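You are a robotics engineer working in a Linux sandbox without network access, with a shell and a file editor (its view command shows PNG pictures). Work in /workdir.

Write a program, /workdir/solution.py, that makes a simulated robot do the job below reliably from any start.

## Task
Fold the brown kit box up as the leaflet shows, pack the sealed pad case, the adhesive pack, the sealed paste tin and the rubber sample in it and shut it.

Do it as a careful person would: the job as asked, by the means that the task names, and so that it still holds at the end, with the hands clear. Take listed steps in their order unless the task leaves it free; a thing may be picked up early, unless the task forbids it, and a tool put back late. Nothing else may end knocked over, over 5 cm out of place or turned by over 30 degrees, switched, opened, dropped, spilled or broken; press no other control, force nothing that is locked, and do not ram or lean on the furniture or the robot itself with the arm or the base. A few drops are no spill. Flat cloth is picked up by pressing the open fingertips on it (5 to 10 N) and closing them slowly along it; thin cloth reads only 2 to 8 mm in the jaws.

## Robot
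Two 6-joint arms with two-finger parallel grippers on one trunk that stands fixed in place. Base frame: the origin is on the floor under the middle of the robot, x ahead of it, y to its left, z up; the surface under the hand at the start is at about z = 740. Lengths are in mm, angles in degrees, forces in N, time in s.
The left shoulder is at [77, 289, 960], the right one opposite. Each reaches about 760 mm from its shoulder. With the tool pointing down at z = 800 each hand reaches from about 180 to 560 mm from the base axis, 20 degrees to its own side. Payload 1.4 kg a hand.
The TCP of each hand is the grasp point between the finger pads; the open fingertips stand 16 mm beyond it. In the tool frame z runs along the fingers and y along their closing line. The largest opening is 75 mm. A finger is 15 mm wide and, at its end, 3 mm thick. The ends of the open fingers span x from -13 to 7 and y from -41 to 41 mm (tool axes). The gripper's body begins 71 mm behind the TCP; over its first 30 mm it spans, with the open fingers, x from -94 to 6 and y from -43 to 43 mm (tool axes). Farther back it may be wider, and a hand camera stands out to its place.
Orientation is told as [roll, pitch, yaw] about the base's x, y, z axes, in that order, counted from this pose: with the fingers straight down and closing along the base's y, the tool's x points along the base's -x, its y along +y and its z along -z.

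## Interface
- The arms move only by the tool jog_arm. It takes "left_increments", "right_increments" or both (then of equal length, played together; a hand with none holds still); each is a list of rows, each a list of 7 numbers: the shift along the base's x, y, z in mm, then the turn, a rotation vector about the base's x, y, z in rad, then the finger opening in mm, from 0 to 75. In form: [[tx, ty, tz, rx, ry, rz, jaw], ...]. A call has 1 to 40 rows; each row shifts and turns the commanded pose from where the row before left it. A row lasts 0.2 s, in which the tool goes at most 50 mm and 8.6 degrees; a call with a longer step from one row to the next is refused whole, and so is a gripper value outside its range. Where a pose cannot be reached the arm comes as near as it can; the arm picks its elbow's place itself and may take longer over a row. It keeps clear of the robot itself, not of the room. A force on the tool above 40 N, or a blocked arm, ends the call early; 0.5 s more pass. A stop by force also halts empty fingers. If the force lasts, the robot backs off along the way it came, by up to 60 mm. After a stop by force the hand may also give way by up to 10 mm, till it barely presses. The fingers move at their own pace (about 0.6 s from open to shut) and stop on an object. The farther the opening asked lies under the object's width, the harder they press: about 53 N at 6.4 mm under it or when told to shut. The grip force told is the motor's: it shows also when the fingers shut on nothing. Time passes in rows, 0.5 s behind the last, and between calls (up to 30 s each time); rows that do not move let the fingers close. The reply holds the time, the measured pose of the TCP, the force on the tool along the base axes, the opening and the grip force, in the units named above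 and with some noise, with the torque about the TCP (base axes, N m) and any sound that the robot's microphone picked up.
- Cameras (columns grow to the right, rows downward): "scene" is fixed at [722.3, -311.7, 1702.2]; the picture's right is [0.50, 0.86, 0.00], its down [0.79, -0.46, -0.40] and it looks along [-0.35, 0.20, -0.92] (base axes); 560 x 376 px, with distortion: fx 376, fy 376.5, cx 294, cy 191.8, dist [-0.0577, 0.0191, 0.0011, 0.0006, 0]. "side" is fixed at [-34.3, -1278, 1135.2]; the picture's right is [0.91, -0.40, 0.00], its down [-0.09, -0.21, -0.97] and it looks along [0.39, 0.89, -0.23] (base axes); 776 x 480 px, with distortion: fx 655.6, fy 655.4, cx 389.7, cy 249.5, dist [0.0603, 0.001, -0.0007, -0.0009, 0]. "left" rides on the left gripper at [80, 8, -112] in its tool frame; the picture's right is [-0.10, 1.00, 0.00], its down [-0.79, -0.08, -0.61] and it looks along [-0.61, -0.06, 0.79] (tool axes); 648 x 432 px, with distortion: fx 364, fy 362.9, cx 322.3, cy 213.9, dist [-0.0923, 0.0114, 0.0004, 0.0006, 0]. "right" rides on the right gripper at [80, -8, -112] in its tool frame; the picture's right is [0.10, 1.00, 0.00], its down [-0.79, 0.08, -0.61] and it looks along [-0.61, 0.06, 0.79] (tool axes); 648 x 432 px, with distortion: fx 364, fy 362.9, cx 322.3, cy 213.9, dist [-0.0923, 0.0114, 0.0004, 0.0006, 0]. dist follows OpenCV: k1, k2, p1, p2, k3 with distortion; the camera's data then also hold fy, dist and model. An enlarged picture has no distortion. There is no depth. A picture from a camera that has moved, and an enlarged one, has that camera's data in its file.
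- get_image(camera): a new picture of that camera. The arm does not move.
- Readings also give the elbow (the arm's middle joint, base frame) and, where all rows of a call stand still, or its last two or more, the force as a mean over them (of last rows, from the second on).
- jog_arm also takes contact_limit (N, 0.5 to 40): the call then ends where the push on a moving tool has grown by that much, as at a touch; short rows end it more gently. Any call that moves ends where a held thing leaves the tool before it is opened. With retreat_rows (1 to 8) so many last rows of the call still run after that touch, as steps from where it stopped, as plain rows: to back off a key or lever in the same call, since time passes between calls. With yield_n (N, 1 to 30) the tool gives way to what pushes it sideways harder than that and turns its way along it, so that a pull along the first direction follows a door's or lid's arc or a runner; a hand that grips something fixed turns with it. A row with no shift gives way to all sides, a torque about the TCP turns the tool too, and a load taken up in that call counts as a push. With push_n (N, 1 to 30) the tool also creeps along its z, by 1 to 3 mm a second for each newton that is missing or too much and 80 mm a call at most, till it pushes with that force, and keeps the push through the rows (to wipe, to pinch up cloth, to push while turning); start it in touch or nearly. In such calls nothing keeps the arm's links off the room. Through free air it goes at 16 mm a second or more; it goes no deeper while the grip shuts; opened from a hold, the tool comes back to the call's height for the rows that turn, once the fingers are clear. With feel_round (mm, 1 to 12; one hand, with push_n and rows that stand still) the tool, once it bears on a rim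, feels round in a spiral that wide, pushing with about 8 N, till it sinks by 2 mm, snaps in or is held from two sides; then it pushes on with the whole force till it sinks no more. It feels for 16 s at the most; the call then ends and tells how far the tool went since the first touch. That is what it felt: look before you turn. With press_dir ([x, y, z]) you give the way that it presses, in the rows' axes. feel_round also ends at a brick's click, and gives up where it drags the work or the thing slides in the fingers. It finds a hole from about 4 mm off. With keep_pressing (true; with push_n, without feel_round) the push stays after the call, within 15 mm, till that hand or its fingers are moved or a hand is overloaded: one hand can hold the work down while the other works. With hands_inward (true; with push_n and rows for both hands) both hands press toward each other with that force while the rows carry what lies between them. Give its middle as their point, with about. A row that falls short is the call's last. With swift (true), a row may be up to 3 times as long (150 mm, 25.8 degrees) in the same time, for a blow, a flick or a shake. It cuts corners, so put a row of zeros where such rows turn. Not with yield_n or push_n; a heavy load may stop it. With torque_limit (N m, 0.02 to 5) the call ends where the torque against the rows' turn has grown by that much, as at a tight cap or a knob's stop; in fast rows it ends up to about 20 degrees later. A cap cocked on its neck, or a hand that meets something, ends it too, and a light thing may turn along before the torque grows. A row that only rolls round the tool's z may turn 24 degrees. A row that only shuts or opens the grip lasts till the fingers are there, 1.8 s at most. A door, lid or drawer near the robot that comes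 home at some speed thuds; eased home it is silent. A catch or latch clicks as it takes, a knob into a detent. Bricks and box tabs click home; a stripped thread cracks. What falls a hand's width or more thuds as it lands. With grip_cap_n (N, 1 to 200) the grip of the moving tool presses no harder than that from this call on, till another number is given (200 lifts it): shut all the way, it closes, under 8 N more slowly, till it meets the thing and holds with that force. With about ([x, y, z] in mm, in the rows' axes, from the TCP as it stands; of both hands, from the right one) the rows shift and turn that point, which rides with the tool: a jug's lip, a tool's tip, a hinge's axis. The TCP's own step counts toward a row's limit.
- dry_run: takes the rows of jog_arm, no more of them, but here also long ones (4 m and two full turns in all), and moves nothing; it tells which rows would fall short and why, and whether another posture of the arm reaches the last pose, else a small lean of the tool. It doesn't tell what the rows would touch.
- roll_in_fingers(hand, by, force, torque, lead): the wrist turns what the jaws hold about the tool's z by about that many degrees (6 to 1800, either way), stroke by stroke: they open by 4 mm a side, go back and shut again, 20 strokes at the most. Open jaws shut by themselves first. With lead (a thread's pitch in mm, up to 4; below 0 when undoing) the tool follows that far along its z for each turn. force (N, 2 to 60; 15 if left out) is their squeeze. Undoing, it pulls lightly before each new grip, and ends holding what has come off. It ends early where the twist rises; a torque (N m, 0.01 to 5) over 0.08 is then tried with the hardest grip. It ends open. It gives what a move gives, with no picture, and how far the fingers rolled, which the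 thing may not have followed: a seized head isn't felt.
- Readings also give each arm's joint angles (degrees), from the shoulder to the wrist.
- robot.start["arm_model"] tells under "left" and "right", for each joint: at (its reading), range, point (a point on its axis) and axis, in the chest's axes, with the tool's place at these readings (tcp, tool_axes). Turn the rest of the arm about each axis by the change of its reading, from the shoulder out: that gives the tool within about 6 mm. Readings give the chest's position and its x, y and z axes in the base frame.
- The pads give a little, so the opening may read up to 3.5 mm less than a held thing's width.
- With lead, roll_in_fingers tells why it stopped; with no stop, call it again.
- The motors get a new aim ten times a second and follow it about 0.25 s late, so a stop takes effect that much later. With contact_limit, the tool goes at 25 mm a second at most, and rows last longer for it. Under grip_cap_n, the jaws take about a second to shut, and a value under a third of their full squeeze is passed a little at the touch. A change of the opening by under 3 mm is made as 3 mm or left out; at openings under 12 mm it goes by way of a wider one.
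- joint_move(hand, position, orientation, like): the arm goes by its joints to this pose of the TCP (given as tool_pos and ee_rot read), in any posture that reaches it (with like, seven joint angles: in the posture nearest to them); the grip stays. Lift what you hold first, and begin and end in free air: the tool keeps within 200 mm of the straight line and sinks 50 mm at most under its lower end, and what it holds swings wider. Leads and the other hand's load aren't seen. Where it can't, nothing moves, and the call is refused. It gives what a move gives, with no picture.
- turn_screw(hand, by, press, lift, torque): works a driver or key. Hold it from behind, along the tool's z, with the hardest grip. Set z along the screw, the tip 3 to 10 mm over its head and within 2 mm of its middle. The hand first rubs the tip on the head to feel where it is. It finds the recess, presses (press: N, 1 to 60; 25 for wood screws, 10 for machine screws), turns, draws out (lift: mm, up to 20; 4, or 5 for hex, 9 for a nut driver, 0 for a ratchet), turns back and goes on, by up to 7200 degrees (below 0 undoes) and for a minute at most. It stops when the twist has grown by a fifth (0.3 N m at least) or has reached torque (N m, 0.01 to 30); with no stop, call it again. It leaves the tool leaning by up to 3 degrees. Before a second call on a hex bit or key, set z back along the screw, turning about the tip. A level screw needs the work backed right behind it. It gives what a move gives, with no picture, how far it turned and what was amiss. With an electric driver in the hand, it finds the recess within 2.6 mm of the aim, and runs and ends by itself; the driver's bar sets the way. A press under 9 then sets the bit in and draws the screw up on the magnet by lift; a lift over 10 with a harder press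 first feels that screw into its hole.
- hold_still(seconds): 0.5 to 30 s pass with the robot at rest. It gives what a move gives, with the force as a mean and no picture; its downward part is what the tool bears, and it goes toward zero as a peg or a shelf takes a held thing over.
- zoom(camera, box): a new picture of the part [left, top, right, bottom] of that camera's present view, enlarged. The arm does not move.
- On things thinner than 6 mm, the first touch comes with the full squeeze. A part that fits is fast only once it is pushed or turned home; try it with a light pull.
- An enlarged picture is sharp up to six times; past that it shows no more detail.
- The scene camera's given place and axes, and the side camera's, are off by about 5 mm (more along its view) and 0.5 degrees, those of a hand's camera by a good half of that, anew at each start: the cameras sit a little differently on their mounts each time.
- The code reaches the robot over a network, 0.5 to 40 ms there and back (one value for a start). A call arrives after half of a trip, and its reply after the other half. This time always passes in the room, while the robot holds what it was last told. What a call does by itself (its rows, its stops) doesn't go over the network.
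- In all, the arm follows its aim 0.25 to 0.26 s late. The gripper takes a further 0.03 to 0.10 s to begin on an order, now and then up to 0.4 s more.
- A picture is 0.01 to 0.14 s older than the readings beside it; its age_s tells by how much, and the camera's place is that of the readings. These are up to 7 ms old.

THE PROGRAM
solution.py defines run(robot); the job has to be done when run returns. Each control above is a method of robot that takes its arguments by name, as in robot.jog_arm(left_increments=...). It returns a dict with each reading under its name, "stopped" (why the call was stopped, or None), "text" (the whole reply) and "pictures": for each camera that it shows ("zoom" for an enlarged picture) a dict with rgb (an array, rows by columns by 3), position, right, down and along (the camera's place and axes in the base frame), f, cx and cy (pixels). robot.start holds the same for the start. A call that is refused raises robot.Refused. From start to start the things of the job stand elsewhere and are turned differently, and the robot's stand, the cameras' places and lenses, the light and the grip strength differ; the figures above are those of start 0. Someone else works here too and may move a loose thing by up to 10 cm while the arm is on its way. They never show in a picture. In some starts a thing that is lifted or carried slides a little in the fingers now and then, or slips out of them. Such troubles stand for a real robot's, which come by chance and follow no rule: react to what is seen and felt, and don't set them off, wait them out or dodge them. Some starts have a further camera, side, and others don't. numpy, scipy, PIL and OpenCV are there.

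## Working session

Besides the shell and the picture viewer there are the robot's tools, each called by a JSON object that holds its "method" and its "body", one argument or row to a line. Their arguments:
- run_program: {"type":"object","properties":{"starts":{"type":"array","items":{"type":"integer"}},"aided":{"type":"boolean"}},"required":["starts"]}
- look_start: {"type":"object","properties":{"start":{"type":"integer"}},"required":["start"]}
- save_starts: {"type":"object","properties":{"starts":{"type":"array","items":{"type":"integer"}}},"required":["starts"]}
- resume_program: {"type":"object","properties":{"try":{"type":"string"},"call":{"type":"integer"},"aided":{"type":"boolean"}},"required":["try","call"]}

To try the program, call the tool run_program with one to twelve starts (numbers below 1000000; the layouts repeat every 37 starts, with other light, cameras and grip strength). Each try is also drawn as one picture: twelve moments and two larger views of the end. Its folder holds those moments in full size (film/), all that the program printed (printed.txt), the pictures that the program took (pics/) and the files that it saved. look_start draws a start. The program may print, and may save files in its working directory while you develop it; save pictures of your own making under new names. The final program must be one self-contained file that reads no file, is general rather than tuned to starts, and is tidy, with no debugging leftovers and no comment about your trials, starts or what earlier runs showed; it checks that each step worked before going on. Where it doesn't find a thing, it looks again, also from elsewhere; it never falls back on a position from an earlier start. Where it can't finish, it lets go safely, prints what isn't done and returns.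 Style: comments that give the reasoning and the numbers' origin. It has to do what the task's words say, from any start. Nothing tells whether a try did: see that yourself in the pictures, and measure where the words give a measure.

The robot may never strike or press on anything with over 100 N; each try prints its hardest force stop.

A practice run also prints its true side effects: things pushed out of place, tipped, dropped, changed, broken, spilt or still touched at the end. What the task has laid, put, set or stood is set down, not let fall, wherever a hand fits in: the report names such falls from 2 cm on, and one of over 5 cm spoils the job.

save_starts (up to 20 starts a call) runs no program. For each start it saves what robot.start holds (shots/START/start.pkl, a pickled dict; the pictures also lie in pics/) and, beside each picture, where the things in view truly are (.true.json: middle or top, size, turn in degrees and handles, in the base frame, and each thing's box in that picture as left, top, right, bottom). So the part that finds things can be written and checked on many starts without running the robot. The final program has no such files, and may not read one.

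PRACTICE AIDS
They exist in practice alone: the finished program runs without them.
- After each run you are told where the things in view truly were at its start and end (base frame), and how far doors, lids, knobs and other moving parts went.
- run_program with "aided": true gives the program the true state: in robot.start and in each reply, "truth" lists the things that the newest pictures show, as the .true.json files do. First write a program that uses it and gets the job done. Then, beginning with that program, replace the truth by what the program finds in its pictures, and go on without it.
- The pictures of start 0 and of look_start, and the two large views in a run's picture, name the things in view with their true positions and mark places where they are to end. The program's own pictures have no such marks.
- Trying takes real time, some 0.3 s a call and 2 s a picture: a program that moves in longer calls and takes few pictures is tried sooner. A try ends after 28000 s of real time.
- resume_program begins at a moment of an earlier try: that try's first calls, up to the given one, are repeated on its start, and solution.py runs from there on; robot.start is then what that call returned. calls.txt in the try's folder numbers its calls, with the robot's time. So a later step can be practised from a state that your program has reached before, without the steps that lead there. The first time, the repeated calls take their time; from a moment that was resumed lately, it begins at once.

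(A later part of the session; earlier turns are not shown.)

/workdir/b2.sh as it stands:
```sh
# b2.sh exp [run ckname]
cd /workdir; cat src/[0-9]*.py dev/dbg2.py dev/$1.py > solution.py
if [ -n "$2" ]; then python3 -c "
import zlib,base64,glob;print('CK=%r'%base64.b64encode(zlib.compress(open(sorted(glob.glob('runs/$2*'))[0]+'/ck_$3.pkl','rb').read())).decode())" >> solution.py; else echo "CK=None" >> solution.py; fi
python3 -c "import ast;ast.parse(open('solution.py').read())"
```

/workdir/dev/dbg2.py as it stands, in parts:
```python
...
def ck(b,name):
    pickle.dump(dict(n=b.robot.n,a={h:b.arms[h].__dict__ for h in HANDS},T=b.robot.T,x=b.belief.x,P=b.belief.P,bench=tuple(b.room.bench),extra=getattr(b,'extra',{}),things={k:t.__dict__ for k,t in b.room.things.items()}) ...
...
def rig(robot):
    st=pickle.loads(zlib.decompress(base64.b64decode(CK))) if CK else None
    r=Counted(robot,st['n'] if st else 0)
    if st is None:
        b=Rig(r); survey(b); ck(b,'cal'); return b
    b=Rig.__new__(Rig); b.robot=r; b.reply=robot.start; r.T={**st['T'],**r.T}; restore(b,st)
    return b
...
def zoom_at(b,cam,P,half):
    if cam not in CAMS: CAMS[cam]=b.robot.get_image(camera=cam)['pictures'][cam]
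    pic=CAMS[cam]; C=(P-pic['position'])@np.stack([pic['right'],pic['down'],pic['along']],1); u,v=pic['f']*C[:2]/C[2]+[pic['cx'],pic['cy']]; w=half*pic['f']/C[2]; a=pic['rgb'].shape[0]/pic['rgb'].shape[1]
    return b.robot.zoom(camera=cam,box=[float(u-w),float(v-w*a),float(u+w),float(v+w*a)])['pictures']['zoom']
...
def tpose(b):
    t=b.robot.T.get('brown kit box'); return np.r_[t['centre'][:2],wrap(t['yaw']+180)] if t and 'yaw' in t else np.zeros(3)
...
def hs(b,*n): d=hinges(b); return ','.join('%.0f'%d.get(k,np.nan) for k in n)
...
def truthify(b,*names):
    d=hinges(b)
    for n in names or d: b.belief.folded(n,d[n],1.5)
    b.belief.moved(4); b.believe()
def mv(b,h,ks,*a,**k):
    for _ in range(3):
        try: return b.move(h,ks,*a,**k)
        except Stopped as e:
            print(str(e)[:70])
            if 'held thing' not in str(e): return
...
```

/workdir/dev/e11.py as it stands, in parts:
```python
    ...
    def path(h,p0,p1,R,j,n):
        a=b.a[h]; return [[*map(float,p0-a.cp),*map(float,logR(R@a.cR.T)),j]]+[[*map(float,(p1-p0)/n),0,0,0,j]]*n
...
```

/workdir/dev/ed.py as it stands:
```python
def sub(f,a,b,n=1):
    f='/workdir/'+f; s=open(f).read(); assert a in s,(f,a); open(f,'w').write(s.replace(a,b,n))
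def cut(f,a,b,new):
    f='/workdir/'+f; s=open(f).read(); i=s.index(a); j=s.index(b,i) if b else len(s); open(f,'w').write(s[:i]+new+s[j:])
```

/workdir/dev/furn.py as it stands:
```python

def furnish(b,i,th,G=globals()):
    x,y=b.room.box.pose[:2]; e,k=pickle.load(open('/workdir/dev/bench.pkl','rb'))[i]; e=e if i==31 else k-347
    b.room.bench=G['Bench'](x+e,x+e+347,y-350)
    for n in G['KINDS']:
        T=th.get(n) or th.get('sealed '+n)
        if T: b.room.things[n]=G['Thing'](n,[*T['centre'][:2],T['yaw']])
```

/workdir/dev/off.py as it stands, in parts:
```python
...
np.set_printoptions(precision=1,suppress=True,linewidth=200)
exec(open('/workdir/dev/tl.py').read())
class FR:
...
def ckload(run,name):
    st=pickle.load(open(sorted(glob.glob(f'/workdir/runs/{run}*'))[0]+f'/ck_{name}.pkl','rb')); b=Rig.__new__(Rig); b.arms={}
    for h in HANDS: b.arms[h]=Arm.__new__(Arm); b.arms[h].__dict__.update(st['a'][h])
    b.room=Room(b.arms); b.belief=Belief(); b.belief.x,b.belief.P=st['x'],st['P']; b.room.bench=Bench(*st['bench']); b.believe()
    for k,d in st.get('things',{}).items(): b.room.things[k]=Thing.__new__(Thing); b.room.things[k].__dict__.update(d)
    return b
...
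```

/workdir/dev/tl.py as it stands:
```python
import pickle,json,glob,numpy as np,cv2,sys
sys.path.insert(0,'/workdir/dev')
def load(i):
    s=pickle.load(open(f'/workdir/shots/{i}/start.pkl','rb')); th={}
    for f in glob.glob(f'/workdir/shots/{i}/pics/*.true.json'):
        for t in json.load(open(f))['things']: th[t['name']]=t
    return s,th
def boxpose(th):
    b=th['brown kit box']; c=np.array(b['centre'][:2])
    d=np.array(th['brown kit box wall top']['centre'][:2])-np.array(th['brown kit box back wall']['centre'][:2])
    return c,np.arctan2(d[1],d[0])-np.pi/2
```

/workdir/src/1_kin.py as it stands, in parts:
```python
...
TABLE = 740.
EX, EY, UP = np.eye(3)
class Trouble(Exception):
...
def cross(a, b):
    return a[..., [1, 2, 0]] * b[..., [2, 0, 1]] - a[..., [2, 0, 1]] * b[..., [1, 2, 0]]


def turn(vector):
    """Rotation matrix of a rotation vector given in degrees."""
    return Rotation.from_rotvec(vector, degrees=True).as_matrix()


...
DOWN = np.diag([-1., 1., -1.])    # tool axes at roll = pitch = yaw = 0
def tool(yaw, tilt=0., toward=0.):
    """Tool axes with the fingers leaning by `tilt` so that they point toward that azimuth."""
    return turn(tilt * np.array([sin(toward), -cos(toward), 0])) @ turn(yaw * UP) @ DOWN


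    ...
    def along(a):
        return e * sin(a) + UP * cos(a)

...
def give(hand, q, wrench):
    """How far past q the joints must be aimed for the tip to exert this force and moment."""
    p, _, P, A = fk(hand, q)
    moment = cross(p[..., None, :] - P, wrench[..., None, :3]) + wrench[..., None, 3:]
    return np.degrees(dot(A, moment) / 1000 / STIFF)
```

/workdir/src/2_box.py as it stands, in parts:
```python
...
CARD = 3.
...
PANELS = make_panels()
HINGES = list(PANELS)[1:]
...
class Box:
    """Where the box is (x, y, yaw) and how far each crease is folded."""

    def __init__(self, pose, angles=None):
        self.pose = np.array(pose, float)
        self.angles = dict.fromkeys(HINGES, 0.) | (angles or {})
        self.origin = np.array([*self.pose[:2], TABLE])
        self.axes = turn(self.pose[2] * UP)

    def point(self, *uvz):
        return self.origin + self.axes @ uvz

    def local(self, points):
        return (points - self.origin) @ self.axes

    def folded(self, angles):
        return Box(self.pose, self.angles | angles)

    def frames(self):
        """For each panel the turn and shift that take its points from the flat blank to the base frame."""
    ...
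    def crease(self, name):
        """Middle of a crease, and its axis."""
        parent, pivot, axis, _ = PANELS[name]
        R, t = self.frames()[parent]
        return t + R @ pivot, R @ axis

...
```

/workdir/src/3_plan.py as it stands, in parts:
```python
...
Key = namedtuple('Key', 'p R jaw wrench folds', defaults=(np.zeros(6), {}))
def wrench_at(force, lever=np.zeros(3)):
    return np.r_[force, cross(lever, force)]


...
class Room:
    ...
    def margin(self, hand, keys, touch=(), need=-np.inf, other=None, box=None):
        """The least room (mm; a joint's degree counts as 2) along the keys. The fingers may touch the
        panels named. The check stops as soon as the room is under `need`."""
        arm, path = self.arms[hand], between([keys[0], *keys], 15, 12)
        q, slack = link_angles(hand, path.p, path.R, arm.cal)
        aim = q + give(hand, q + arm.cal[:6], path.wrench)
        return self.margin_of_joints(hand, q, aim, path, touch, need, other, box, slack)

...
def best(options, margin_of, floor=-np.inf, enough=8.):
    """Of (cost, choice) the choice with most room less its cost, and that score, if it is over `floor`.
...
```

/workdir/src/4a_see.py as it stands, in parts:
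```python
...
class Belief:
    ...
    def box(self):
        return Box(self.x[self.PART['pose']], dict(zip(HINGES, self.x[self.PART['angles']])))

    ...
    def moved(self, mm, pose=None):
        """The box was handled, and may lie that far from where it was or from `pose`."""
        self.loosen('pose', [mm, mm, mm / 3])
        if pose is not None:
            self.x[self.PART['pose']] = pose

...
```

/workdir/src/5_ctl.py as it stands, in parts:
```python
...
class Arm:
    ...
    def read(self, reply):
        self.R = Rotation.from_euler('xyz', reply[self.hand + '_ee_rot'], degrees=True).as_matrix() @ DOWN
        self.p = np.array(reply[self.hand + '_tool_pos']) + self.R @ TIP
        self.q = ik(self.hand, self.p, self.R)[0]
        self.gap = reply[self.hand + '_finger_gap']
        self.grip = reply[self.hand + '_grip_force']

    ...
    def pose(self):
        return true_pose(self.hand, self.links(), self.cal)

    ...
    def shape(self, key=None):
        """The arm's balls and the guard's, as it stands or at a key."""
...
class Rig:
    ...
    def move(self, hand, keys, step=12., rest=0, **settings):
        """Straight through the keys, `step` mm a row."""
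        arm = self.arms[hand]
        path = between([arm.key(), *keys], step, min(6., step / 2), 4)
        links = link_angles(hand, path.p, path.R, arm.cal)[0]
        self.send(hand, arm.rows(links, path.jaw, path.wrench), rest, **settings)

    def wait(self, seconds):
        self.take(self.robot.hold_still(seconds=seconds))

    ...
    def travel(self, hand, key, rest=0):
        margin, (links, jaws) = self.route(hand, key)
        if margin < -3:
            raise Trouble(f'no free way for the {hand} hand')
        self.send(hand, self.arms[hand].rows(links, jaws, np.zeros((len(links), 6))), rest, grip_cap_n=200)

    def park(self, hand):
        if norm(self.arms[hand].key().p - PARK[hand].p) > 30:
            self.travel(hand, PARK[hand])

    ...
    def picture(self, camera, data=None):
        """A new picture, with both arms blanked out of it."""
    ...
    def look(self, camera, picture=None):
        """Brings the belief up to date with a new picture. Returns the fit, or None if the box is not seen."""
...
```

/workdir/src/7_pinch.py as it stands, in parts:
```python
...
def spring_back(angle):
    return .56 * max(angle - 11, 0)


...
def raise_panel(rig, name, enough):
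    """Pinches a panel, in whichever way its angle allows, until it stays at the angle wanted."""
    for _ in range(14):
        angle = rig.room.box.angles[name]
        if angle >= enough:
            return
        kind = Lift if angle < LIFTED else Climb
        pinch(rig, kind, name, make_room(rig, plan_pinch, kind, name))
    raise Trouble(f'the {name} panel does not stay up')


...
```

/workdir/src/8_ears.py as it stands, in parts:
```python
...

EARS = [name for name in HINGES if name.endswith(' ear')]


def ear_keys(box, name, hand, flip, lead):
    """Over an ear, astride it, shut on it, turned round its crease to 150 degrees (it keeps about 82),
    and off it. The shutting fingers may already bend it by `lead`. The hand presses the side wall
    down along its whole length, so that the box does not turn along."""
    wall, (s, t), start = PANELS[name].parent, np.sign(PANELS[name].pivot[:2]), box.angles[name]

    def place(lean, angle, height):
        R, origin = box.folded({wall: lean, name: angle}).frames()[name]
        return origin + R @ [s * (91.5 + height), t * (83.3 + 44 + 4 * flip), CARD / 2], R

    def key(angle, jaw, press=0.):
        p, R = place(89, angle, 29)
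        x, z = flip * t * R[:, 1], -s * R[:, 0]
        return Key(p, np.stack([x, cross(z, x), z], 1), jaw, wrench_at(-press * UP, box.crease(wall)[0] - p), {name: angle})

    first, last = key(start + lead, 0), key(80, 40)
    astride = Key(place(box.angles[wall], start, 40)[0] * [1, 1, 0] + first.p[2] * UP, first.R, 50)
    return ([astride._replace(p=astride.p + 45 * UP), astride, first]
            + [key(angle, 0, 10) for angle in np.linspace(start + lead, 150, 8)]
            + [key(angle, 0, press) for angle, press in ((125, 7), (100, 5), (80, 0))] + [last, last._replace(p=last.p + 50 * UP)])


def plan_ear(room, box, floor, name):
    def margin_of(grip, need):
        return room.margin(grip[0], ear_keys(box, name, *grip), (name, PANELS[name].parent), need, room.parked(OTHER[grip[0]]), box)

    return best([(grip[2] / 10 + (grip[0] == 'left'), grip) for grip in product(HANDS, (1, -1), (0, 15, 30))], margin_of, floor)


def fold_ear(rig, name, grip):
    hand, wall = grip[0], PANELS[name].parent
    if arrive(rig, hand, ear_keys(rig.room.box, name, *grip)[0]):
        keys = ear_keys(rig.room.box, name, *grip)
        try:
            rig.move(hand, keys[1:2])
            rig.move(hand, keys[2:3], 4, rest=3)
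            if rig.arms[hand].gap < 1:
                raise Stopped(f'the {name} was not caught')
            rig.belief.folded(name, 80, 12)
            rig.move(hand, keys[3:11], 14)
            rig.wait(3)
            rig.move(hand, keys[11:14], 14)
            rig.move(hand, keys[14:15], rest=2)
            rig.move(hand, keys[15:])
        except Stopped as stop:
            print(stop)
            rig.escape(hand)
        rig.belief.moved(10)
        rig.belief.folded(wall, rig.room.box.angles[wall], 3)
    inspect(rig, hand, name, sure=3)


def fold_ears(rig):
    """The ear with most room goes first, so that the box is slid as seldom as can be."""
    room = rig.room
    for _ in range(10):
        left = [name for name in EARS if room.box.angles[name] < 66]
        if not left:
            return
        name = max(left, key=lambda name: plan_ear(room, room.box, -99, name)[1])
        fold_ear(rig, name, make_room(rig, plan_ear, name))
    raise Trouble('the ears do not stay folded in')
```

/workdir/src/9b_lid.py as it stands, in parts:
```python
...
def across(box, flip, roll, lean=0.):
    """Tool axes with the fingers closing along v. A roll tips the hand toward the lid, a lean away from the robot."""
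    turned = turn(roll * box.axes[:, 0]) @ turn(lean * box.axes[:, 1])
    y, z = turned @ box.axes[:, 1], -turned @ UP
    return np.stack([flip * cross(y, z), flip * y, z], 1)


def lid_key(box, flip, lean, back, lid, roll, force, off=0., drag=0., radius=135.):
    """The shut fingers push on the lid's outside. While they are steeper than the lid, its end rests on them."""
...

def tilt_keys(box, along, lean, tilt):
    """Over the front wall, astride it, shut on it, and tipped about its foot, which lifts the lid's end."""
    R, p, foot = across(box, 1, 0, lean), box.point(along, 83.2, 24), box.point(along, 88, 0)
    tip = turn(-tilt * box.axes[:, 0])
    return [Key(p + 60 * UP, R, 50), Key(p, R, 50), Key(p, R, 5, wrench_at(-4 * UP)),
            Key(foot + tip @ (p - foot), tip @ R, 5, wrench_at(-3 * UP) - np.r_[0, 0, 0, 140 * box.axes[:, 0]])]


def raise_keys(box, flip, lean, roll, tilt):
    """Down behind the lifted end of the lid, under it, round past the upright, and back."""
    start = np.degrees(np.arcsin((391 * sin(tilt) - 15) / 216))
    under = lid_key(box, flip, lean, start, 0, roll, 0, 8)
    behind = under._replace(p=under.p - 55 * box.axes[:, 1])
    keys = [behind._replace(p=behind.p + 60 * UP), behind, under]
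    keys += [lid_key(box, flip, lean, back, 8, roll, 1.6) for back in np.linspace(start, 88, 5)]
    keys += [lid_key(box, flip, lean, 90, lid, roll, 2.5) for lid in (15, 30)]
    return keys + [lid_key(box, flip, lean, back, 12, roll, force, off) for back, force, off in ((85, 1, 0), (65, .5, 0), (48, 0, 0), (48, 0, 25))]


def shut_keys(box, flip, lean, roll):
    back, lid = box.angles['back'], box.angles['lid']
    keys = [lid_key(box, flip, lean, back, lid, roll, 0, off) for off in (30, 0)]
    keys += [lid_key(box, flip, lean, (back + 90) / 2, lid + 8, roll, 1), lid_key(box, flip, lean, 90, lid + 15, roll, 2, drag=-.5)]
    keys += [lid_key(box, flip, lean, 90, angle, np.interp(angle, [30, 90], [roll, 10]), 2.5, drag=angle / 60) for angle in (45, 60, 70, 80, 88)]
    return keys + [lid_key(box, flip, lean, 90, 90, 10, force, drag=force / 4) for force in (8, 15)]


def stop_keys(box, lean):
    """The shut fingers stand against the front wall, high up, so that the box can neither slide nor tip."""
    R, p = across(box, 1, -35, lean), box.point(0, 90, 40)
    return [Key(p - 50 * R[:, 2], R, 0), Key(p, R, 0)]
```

```bash
cd /workdir; python3 - <<'E'
import sys; sys.path.insert(0,'/workdir/dev')
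from ed import *
sub('src/7_pinch.py',"for _ in range(14):","for _ in range(8):")
sub('src/2_box.py','''    """Where the box is (x, y, yaw) and how far each crease is folded."""

    def __init__(self, pose, angles=None):
        self.pose = np.array(pose, float)
        self.angles = dict.fromkeys(HINGES, 0.) | (angles or {})
        self.origin = np.array([*self.pose[:2], TABLE])
        self.axes = turn(self.pose[2] * UP)
''','''    """Where the box is (x, y, yaw), how far each crease is folded, and how far it is tipped over its front edge."""

    def __init__(self, pose, angles=None, tilt=0.):
        self.pose, self.tilt = np.array(pose, float), tilt
        self.angles = dict.fromkeys(HINGES, 0.) | (angles or {})
        level = turn(self.pose[2] * UP)
        self.axes = level @ turn(-tilt * EX) if tilt else level
        self.origin = np.array([*self.pose[:2], TABLE]) + 88 * (level - self.axes)[:, 1]
''')
sub('src/2_box.py',"return Box(self.pose, self.angles | angles)","return Box(self.pose, self.angles | angles, self.tilt)")
sub('src/9b_lid.py','''    turned = turn(roll * box.axes[:, 0]) @ turn(lean * box.axes[:, 1])
    y, z = turned @ box.axes[:, 1], -turned @ UP
    return np.stack([flip * cross(y, z), flip * y, z], 1)
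''','''    return box.axes @ turn(roll * EX) @ turn(lean * EY) @ DOWN * [flip, flip, 1]
''')
cut('src/9b_lid.py','def tilt_keys','def shut_keys','''def tilt_keys(box, along, lean, tilt):
    """Over the front wall, astride it, shut on it, and tipped about its foot, which lifts the lid's end."""
    R, p, tipped = across(box, 1, 0, lean), box.point(along, 83.2, 24), Box(box.pose, box.angles, tilt)
    return [Key(p + 60 * UP, R, 50), Key(p, R, 50), Key(p, R, 5, wrench_at(-4 * UP)),
            Key(tipped.point(along, 83.2, 24), across(tipped, 1, 0, lean), 5, wrench_at(-4 * UP))]


def raise_keys(box, lean, roll):
    """Down behind the lifted end of the lid, under it, round past the upright, and back."""
    under = lid_key(box, 1, lean, -4, 0, roll, 0, 8)
    behind = under._replace(p=under.p - 55 * box.axes[:, 1])
    keys = [behind._replace(p=behind.p + 50 * UP), behind, under]
    keys += [lid_key(box, 1, lean, back, 8, roll, 1.6) for back in np.linspace(0, 88, 7)]
    keys += [lid_key(box, 1, lean, 90, lid, roll, 2.5) for lid in (15, 32)]
    return keys + [lid_key(box, 1, lean, back, 12, roll, force, off) for back, force, off in ((85, 1, 0), (65, .5, 0), (48, 0, 0), (48, 0, 25))]


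''')
E
cat > dev/z5.py <<'E'
def snd(b): return b.reply.get('heard','')
def L(b): return hs(b,'back','lid','flap','near wing','far wing','near back ear','far back ear')
def run(robot):
    b=rig(robot); r=b.room; b.picture('scene'); truthify(b); T=('lid','back','flap')
    if 'up' not in b.extra:
        b.park('right'); lg=(0,-15,28); b.travel('left',tilt_keys(r.box,*lg)[0],1); b.look('left'); lk=tilt_keys(r.box,*lg)
        b.move('left',lk[1:2]); mv(b,'left',lk[2:3],4,rest=3); print('gap',b.arms['left'].gap); mv(b,'left',lk[3:],8,rest=2)
        flat=r.box; r.box=Box(flat.pose,flat.angles,28)
        g=best([(0,g) for g in product((0,-15),(58,50))],lambda g,n:r.margin('right',raise_keys(r.box,*g),T),enough=20); print(g); ks=raise_keys(r.box,*g[0])
        b.travel('right',ks[0],1); b.picture('scene'); print(b.robot.T['brown kit box'])
        for i,k in enumerate(ks[1:]):
            b.move('right',[k],14,rest=15 if i==10 else 0); print(i+1,L(b),b.robot.T['brown kit box']['tilt'],end=' | ')
        r.box=r.box.folded({'back':48,'lid':12}); b.park('right'); mv(b,'left',lk[2:3],8); mv(b,'left',lk[1:2],rest=2); b.move('left',lk[:1])
        b.picture('scene'); print('\n',L(b),tpose(b)); truthify(b); b.belief.moved(8); b.look('left'); b.extra['up']=1; ck(b,'up')
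    b.travel('left',stop_keys(r.box,-15)[0],1); b.look('left'); b.move('left',stop_keys(r.box,-15)[1:],6,rest=1)
    ks=shut_keys(r.box,1,-15,40); b.travel('right',ks[0],1); p0=tpose(b)
    for i,k in enumerate(ks[1:]):
        b.move('right',[k],10,rest=2); print(i+1,L(b),b.robot.T['brown kit box']['tilt'],(tpose(b)-p0),r.box.local(b.arms['right'].pose()[0]).round(),snd(b))
    zoom_at(b,'scene',r.box.point(0,0,30),170); ck(b,'pressed')
    b.move('right',[ks[-1]._replace(wrench=np.zeros(6),p=ks[-1].p+80*UP)]); b.picture('scene'); print(L(b)); b.wait(10); b.picture('scene'); print(L(b))
E
sh b2.sh z5 082 nw; python3 - <<'E'
exec(open('/workdir/dev/off.py').read())
b=ckload('082','nw'); r=b.room; box=r.box; t=Box(box.pose,box.angles,28); lk=tilt_keys(box,0,-15,28)
print(np.allclose(across(box,1,0,0),tool(box.pose[2])),t.point(0,-303,0))
for g in product((0,-15),(58,50)): print(g,r.margin('right',raise_keys(t,*g),('lid','back','flap'),box=t,other=b.arms['left'].shape(lk[-1])),min(r.why,key=r.why.get))
E
```

```text
True [ 386.2 -405.9  923.6]
(0, 58) -38.72496320624677 joints
(0, 50) -19.00864967775152 joints
(-15, 58) 2.5712754771704738 joints
(-15, 50) 2.380909478055326 flap
```

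```bash
cd /workdir; sed -i 's/product((0,-15),(58,50))/product((-15,-22),(58,50))/' dev/z5.py; sh b2.sh z5 082 nw
```

```text
(no output)
```

{"method": "resume_program", "body": {
  "try": "082_start33",
  "call": 540,
  "aided": true
}}

```text
start 33: the program ran to its end; ended at 1118 s after 50 calls; force stops 0; side effects: kit box front is still touched; picture: runs/083_start33/film.png
truly, at the start (base frame, mm): brown kit box middle [395.0, -208.0, 741.0], turned 160.0 degrees; sealed pad case middle [507.0, 35.0, 749.0], turned 76.0 degrees; brown kit box inside top [395.0, -210.0, 743.0], turned 160.0 degrees; adhesive pack middle [636.0, 83.0, 750.0], turned -141.0 degrees; sealed paste tin middle [348.0, 70.0, 749.0], turned -6.0 degrees; rubber sample middle [280.0, 130.0, 749.0], turned 110.0 degrees; brown kit box right side middle [284.0, -168.0, 741.0], turned to -0.0 degrees (shut 90.0, open 0.0); brown kit box front wall middle [434.0, -102.0, 741.0], turned to -0.0 degrees (shut 90.0, open 0.0); brown kit box right front ear middle [323.0, -62.0, 741.0], turned to -0.0 degrees (shut 90.0, open 0.0); brown kit box wall top middle [445.0, -74.0, 741.0], turned to -0.0 degrees (shut 90.0, open 0.0); brown kit box back wall middle [357.0, -315.0, 741.0], turned to -0.0 degrees (shut 90.0, open 0.0); brown kit box inner wall middle [455.0, -46.0, 741.0], turned to -0.0 degrees (shut 90.0, open 0.0); brown kit box right back ear middle [246.0, -273.0, 741.0], turned to 0.0 degrees (shut 90.0, open 0.0); brown kit box left side middle [506.0, -249.0, 741.0], turned to 0.0 degrees (shut 90.0, open 0.0); brown kit box left front ear middle [545.0, -143.0, 741.0], turned to -0.0 degrees (shut 90.0, open 0.0); brown kit box left back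 ear middle [468.0, -354.0, 741.0], turned to 0.0 degrees (shut 90.0, open 0.0)
truly, at the end (base frame, mm): brown kit box middle [367.0, -157.0, 742.0], turned -176.0 degrees; sealed pad case middle [507.0, 35.0, 749.0], turned 76.0 degrees; brown kit box inside top [367.0, -159.0, 744.0], turned -176.0 degrees; adhesive pack middle [636.0, 83.0, 750.0], turned -141.0 degrees; sealed paste tin middle [348.0, 70.0, 749.0], turned -6.0 degrees; rubber sample middle [280.0, 130.0, 749.0], turned 110.0 degrees; brown kit box wall top middle [361.0, -73.0, 795.0], turned to 87.5 degrees (shut 90.0, open 0.0); brown kit box front wall middle [361.0, -70.0, 768.0], turned to 89.5 degrees (shut 90.0, open 0.0); brown kit box inner wall middle [362.0, -77.0, 769.0], turned to 91.7 degrees (shut 90.0, open 0.0); brown kit box left front ear middle [424.0, -69.0, 768.0], turned to 89.6 degrees (shut 90.0, open 0.0); brown kit box left side middle [459.0, -150.0, 769.0], turned to 89.2 degrees (shut 90.0, open 0.0); brown kit box right side middle [275.0, -163.0, 769.0], turned to 89.1 degrees (shut 90.0, open 0.0); brown kit box left back ear middle [436.0, -241.0, 770.0], turned to 79.5 degrees (shut 90.0, open 0.0); brown kit box right back ear middle [310.0, -252.0, 770.0], turned to 73.7 degrees (shut 90.0, open 0.0); brown kit box back wall middle [375.0, -270.0, 742.0], turned to -2.1 degrees (shut 90.0, open 0.0); brown kit box lid middle [382.0, -377.0, 756.0], turned to 11.5 degrees (shut 90.0, open 0.0)
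truly, parts that move: brown kit box right side turns from 90 (shut) to 0 (open) degrees: -0 at the start, -0 to 90.2 on the way, 89.1 at the end; brown kit box front wall turns from 90 (shut) to 0 (open) degrees: -0 at the start, -0 to 90.4 on the way, 89.5 at the end; brown kit box right front ear turns from 90 (shut) to 0 (open) degrees: -0 at the start, -0 to -0 on the way, -0 at the end; brown kit box wall top turns from 90 (shut) to 0 (open) degrees: -0 at the start, -0 to 89.8 on the way, 87.5 at the end; brown kit box back wall turns from 90 (shut) to 0 (open) degrees: -0 at the start, -7.5 to 11 on the way, -2.1 at the end; brown kit box inner wall turns from 90 (shut) to 0 (open) degrees: -0 at the start, -0 to 91.7 on the way, 91.7 at the end; brown kit box right back ear turns from 90 (shut) to 0 (open) degrees: 0 at the start, 0 to 73.7 on the way, 73.7 at the end; brown kit box left side turns from 90 (shut) to 0 (open) degrees: 0 at the start, 0 to 89.3 on the way, 89.2 at the end
gap 8.8
((-22, 58), np.float64(11.521314290853358))
{'name': 'brown kit box', 'centre': [371.0, -139.0, 781.0], 'size': [183.0, 173.0, 3.0], 'yaw': -176.0, 'tilt': 27, 'foot_top_z': [740.0, 821.0]}
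1 0,-1,103,100,102,73,80 27 | 2 -2,-1,103,100,102,73,80 27 | 3 6,4,103,100,102,73,80 27 | 4 10,13,103,100,102,73,80 28 | 5 11,30,103,100,102,73,80 29 | 6 11,49,103,100,102,73,80 29 | 7 11,67,103,100,102,74,80 29 | 8 11,21,103,100,102,74,80 28 | 9 -3,21,103,100,102,74,80 28 | 10 -3,21,103,100,102,74,80 28 | 11 -3,21,103,100,102,74,80 28 | 12 -3,21,103,100,102,74,80 27 | 13 -3,21,102,100,102,74,80 27 | 14 -3,21,102,100,102,74,80 27 | 15 -3,21,102,100,102,74,80 27 | 
 -0,16,96,82,102,74,80 [ 370. -153.    2.]
CK up 570
1 -3,6,98,82,102,74,80 3 [0. 0. 0.] [  -3. -263.   25.] 
2 -3,12,97,82,102,74,80 1 [0. 0. 0.] [  -2. -170.  167.] 
3 -2,12,97,82,102,74,80 1 [0. 0. 0.] [ -2. -16. 171.] 
4 -2,12,97,82,102,74,80 1 [0. 0. 0.] [ -3.  14. 151.] 
5 -2,12,97,82,102,74,80 1 [0. 0. 0.] [ -3.  35. 121.] 
6 -2,12,97,82,102,74,80 1 [0. 0. 0.] [ -2.  45. 100.] 
7 -2,12,97,82,102,74,80 1 [0. 0. 0.] [-2. 51. 76.] 
8 -2,12,97,82,102,74,80 1 [0. 0. 0.] [-4. 53. 57.] 
9 -2,12,97,82,102,74,80 1 [0. 0. 0.] [-7. 49. 43.] 
10 -2,12,97,82,102,74,80 1 [0. 0. 0.] [-12.  49.  35.] 
CK pressed 586
-2,12,97,82,102,74,80
-2,12,97,82,102,74,80
```

```bash
cd /workdir
python3 - <<'E'
import sys; sys.path.insert(0,'/workdir/dev')
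from ed import *
cut('src/8_ears.py','EARS = ','def plan_ear','''EARS = [name for name in HINGES if name.endswith(' ear')]
# How far an ear is turned, and how far it has to stay in. A rising wall pushes the front ears further in,
# as the side walls can still give. Behind, it would jam under an ear that is 3 degrees short of square.
EAR_TURN = {name: (168, 87.5) if 'back' in name else (150, 70) for name in EARS}


def ear_keys(box, name, hand, flip, lead):
    """Over an ear, astride it, shut on it, turned round its crease, and off it. The shutting fingers may
    already bend it by `lead`, which also turns the box by a quarter of that. The hand presses the side wall
    down along its whole length, so that the box does not turn along."""
    wall, (s, t), start = PANELS[name].parent, np.sign(PANELS[name].pivot[:2]), box.angles[name]
    goal = EAR_TURN[name][0]

    def place(lean, angle, height):
        R, origin = box.folded({wall: lean, name: angle}).frames()[name]
        return origin + R @ [s * (91.5 + height), t * (83.3 + 44 + 4 * flip), CARD / 2], R

    def key(angle, jaw, press=0.):
        p, R = place(89, angle, 32)
        x, z = flip * t * R[:, 1], -s * R[:, 0]
        return Key(p, np.stack([x, cross(z, x), z], 1), jaw, wrench_at(-press * UP, box.crease(wall)[0] - p), {name: min(angle, goal)})

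    rest = spring_back(goal) + 4
    first, last = key(start + lead, 0), key(rest, 40)
    astride = Key(place(box.angles[wall], start, 40)[0] * [1, 1, 0] + first.p[2] * UP, first.R, 50)
    return ([astride._replace(p=astride.p + 45 * UP), astride, first]
            + [key(angle, 0, 12) for angle in np.linspace(start + lead, goal + lead / 4, 8)]
            + [key(angle, 0, press) for angle, press in ((rest + 45, 8), (rest + 20, 5), (rest, 0))] + [last, last._replace(p=last.p + 50 * UP)])


''')
sub('src/8_ears.py',"rig.belief.folded(name, 80, 12)","rig.belief.folded(name, EAR_TURN[name][1] + 6, 10)")
sub('src/8_ears.py',"rig.wait(3)","rig.wait(7 if 'back' in name else 3)")
sub('src/8_ears.py',"room.box.angles[name] < 66]","room.box.angles[name] < EAR_TURN[name][1]]")
sub('dev/z5.py',"    if 'up' not in b.extra:\n","    if 'ears2' not in b.extra: fold_ears(b); b.extra['ears2']=1; ck(b,'ears2')\n    if 'up' not in b.extra:\n")
sub('dev/z5.py',"def L(b): return hs(b,'back','lid','flap','near wing','far wing','near back ear','far back ear')","def L(b): return hs(b,'back','lid','flap','near wing','far wing')")
E
sh b2.sh z5 082 nw; python3 - <<'E'
exec(open('/workdir/dev/off.py').read())
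b=ckload('082','nw'); r=b.room
for n in ('near back ear','far back ear'): print(plan_ear(r,r.box,-99,n))
E
```

```text
(('right', -1, 0), 8.0)
(('right', 1, 0), 8.0)
```

{"method": "resume_program", "body": {
  "try": "082_start33",
  "call": 540,
  "aided": true
}}

```text
start 33: the program ran to its end; ended at 1168 s after 72 calls; force stops 0; side effects: kit box front is still touched; picture: runs/084_start33/film.png
truly, at the start (base frame, mm): brown kit box middle [395.0, -208.0, 741.0], turned 160.0 degrees; sealed pad case middle [507.0, 35.0, 749.0], turned 76.0 degrees; brown kit box inside top [395.0, -210.0, 743.0], turned 160.0 degrees; adhesive pack middle [636.0, 83.0, 750.0], turned -141.0 degrees; sealed paste tin middle [348.0, 70.0, 749.0], turned -6.0 degrees; rubber sample middle [280.0, 130.0, 749.0], turned 110.0 degrees; brown kit box right side middle [284.0, -168.0, 741.0], turned to -0.0 degrees (shut 90.0, open 0.0); brown kit box front wall middle [434.0, -102.0, 741.0], turned to -0.0 degrees (shut 90.0, open 0.0); brown kit box right front ear middle [323.0, -62.0, 741.0], turned to -0.0 degrees (shut 90.0, open 0.0); brown kit box wall top middle [445.0, -74.0, 741.0], turned to -0.0 degrees (shut 90.0, open 0.0); brown kit box back wall middle [357.0, -315.0, 741.0], turned to -0.0 degrees (shut 90.0, open 0.0); brown kit box inner wall middle [455.0, -46.0, 741.0], turned to -0.0 degrees (shut 90.0, open 0.0); brown kit box right back ear middle [246.0, -273.0, 741.0], turned to 0.0 degrees (shut 90.0, open 0.0); brown kit box left side middle [506.0, -249.0, 741.0], turned to 0.0 degrees (shut 90.0, open 0.0); brown kit box left front ear middle [545.0, -143.0, 741.0], turned to -0.0 degrees (shut 90.0, open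 0.0); brown kit box left back ear middle [468.0, -354.0, 741.0], turned to 0.0 degrees (shut 90.0, open 0.0)
truly, at the end (base frame, mm): brown kit box middle [372.0, -152.0, 741.0], turned -178.0 degrees; sealed pad case middle [507.0, 35.0, 749.0], turned 76.0 degrees; brown kit box inside top [372.0, -153.0, 743.0], turned -178.0 degrees; adhesive pack middle [636.0, 83.0, 750.0], turned -141.0 degrees; sealed paste tin middle [348.0, 70.0, 749.0], turned -6.0 degrees; rubber sample middle [280.0, 130.0, 749.0], turned 110.0 degrees; brown kit box wall top middle [368.0, -68.0, 795.0], turned to 88.0 degrees (shut 90.0, open 0.0); brown kit box front wall middle [368.0, -65.0, 768.0], turned to 89.5 degrees (shut 90.0, open 0.0); brown kit box inner wall middle [369.0, -72.0, 769.0], turned to 91.2 degrees (shut 90.0, open 0.0); brown kit box lid flap middle [375.0, -223.0, 933.0], turned to 102.5 degrees (shut 90.0, open 0.0); brown kit box left side middle [463.0, -148.0, 768.0], turned to 90.1 degrees (shut 90.0, open 0.0); brown kit box right side middle [281.0, -155.0, 768.0], turned to 90.2 degrees (shut 90.0, open 0.0); brown kit box lid middle [376.0, -258.0, 862.0], turned to 51.5 degrees (shut 90.0, open 0.0); brown kit box left lid wing middle [458.0, -234.0, 862.0], turned to 101.8 degrees (shut 90.0, open 0.0); brown kit box right lid wing middle [292.0, -241.0, 861.0], turned to 99.4 degrees (shut 90.0, open 0.0); brown kit box left back ear middle [437.0, -232.0, 768.0], turned to 90.1 degrees (shut 90.0, open 0.0)
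truly, parts that move: brown kit box right side turns from 90 (shut) to 0 (open) degrees: -0 at the start, -0 to 90.5 on the way, 90.2 at the end; brown kit box front wall turns from 90 (shut) to 0 (open) degrees: -0 at the start, -0 to 90.4 on the way, 89.5 at the end; brown kit box right front ear turns from 90 (shut) to 0 (open) degrees: -0 at the start, -0 to -0 on the way, -0 at the end; brown kit box wall top turns from 90 (shut) to 0 (open) degrees: -0 at the start, -0 to 89.5 on the way, 88 at the end; brown kit box back wall turns from 90 (shut) to 0 (open) degrees: -0 at the start, -0.1 to 90.5 on the way, 83.9 at the end; brown kit box inner wall turns from 90 (shut) to 0 (open) degrees: -0 at the start, -0 to 91.4 on the way, 91.2 at the end; brown kit box right back ear turns from 90 (shut) to 0 (open) degrees: 0 at the start, 0 to 163.8 on the way, 90 at the end; brown kit box left side turns from 90 (shut) to 0 (open) degrees: 0 at the start, 0 to 90.3 on the way, 90.1 at the end
   look 552 right 0.93 near:87/90~1
ear nbe ('right', -1, 0) | 52/0/73,90,y0 2/53/74,90,y1 2/53/164,90,y2 2/53/91,90,y3 40/0/90,90,y3 40/0/90,90,y3 => 90,90,y3 d -3 1 3 t1059
   look 554 right 0.96 near:87/90~1
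   look 563 right 0.91 near:87/90~1
ear fbe ('right', 1, 0) | 52/0/80,89,y0 2/53/79,89,y-1 2/53/161,90,y-2 2/53/90,90,y-3 40/0/89,90,y-3 40/0/89,90,y-3 => 89,90,y-3 d 4 5 -3 t1085
CK ears2 563
   look 566 left 0.90 near:87/90~1
gap 8.8
((-22, 58), np.float64(11.762009400737274))
{'name': 'brown kit box', 'centre': [373.0, -136.0, 781.0], 'size': [183.0, 173.0, 3.0], 'yaw': -176.0, 'tilt': 27, 'foot_top_z': [740.0, 821.0]}
1 -0,-1,102,100,102 27 | 2 -0,-1,102,100,102 27 | 3 -0,4,102,100,102 27 | 4 -0,10,102,100,102 28 | 5 -0,13,102,100,102 29 | 6 -0,13,102,100,102 29 | 7 54,12,102,100,102 29 | 8 69,12,102,100,102 29 | 9 87,10,102,100,102 28 | 10 90,15,102,100,102 28 | 11 90,33,102,100,102 28 | 12 78,21,102,100,102 28 | 13 78,18,102,100,102 28 | 14 51,16,102,100,102 28 | 15 51,16,102,100,102 28 | 
 51,13,102,100,102 [ 374. -150.    3.]
CK up 592
   look 594 left 0.94 fw:106/102~2
1 41,13,102,100,102 0 [0. 0. 0.] [   0. -211.  143.] 
2 69,18,102,100,102 0 [1. 0. 0.] [   0. -116.  185.] 
3 90,29,102,100,102 2 [ 1. -1.  0.] [ -3. -21. 171.] 
4 90,46,102,100,102 3 [ 1. -2.  0.] [ -3.  11. 150.] 
5 90,61,102,100,102 2 [ 1. -1. -1.] [ -3.  33. 121.] 
6 90,71,102,99,102 0 [ 0.  0. -1.] [ -4.  43. 100.] 
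7 90,81,102,99,102 0 [ 0.  0. -1.] [-3. 50. 77.] 
8 90,89,102,99,102 0 [ 0.  0. -1.] [-3. 52. 58.] 
9 90,92,103,99,102 0 [ 0. -1. -1.] [-5. 51. 50.] 
10 90,92,103,99,102 0 [ 0. -1. -1.] [-4. 51. 49.] 
CK pressed 608
84,65,102,99,102
84,52,102,99,102
```

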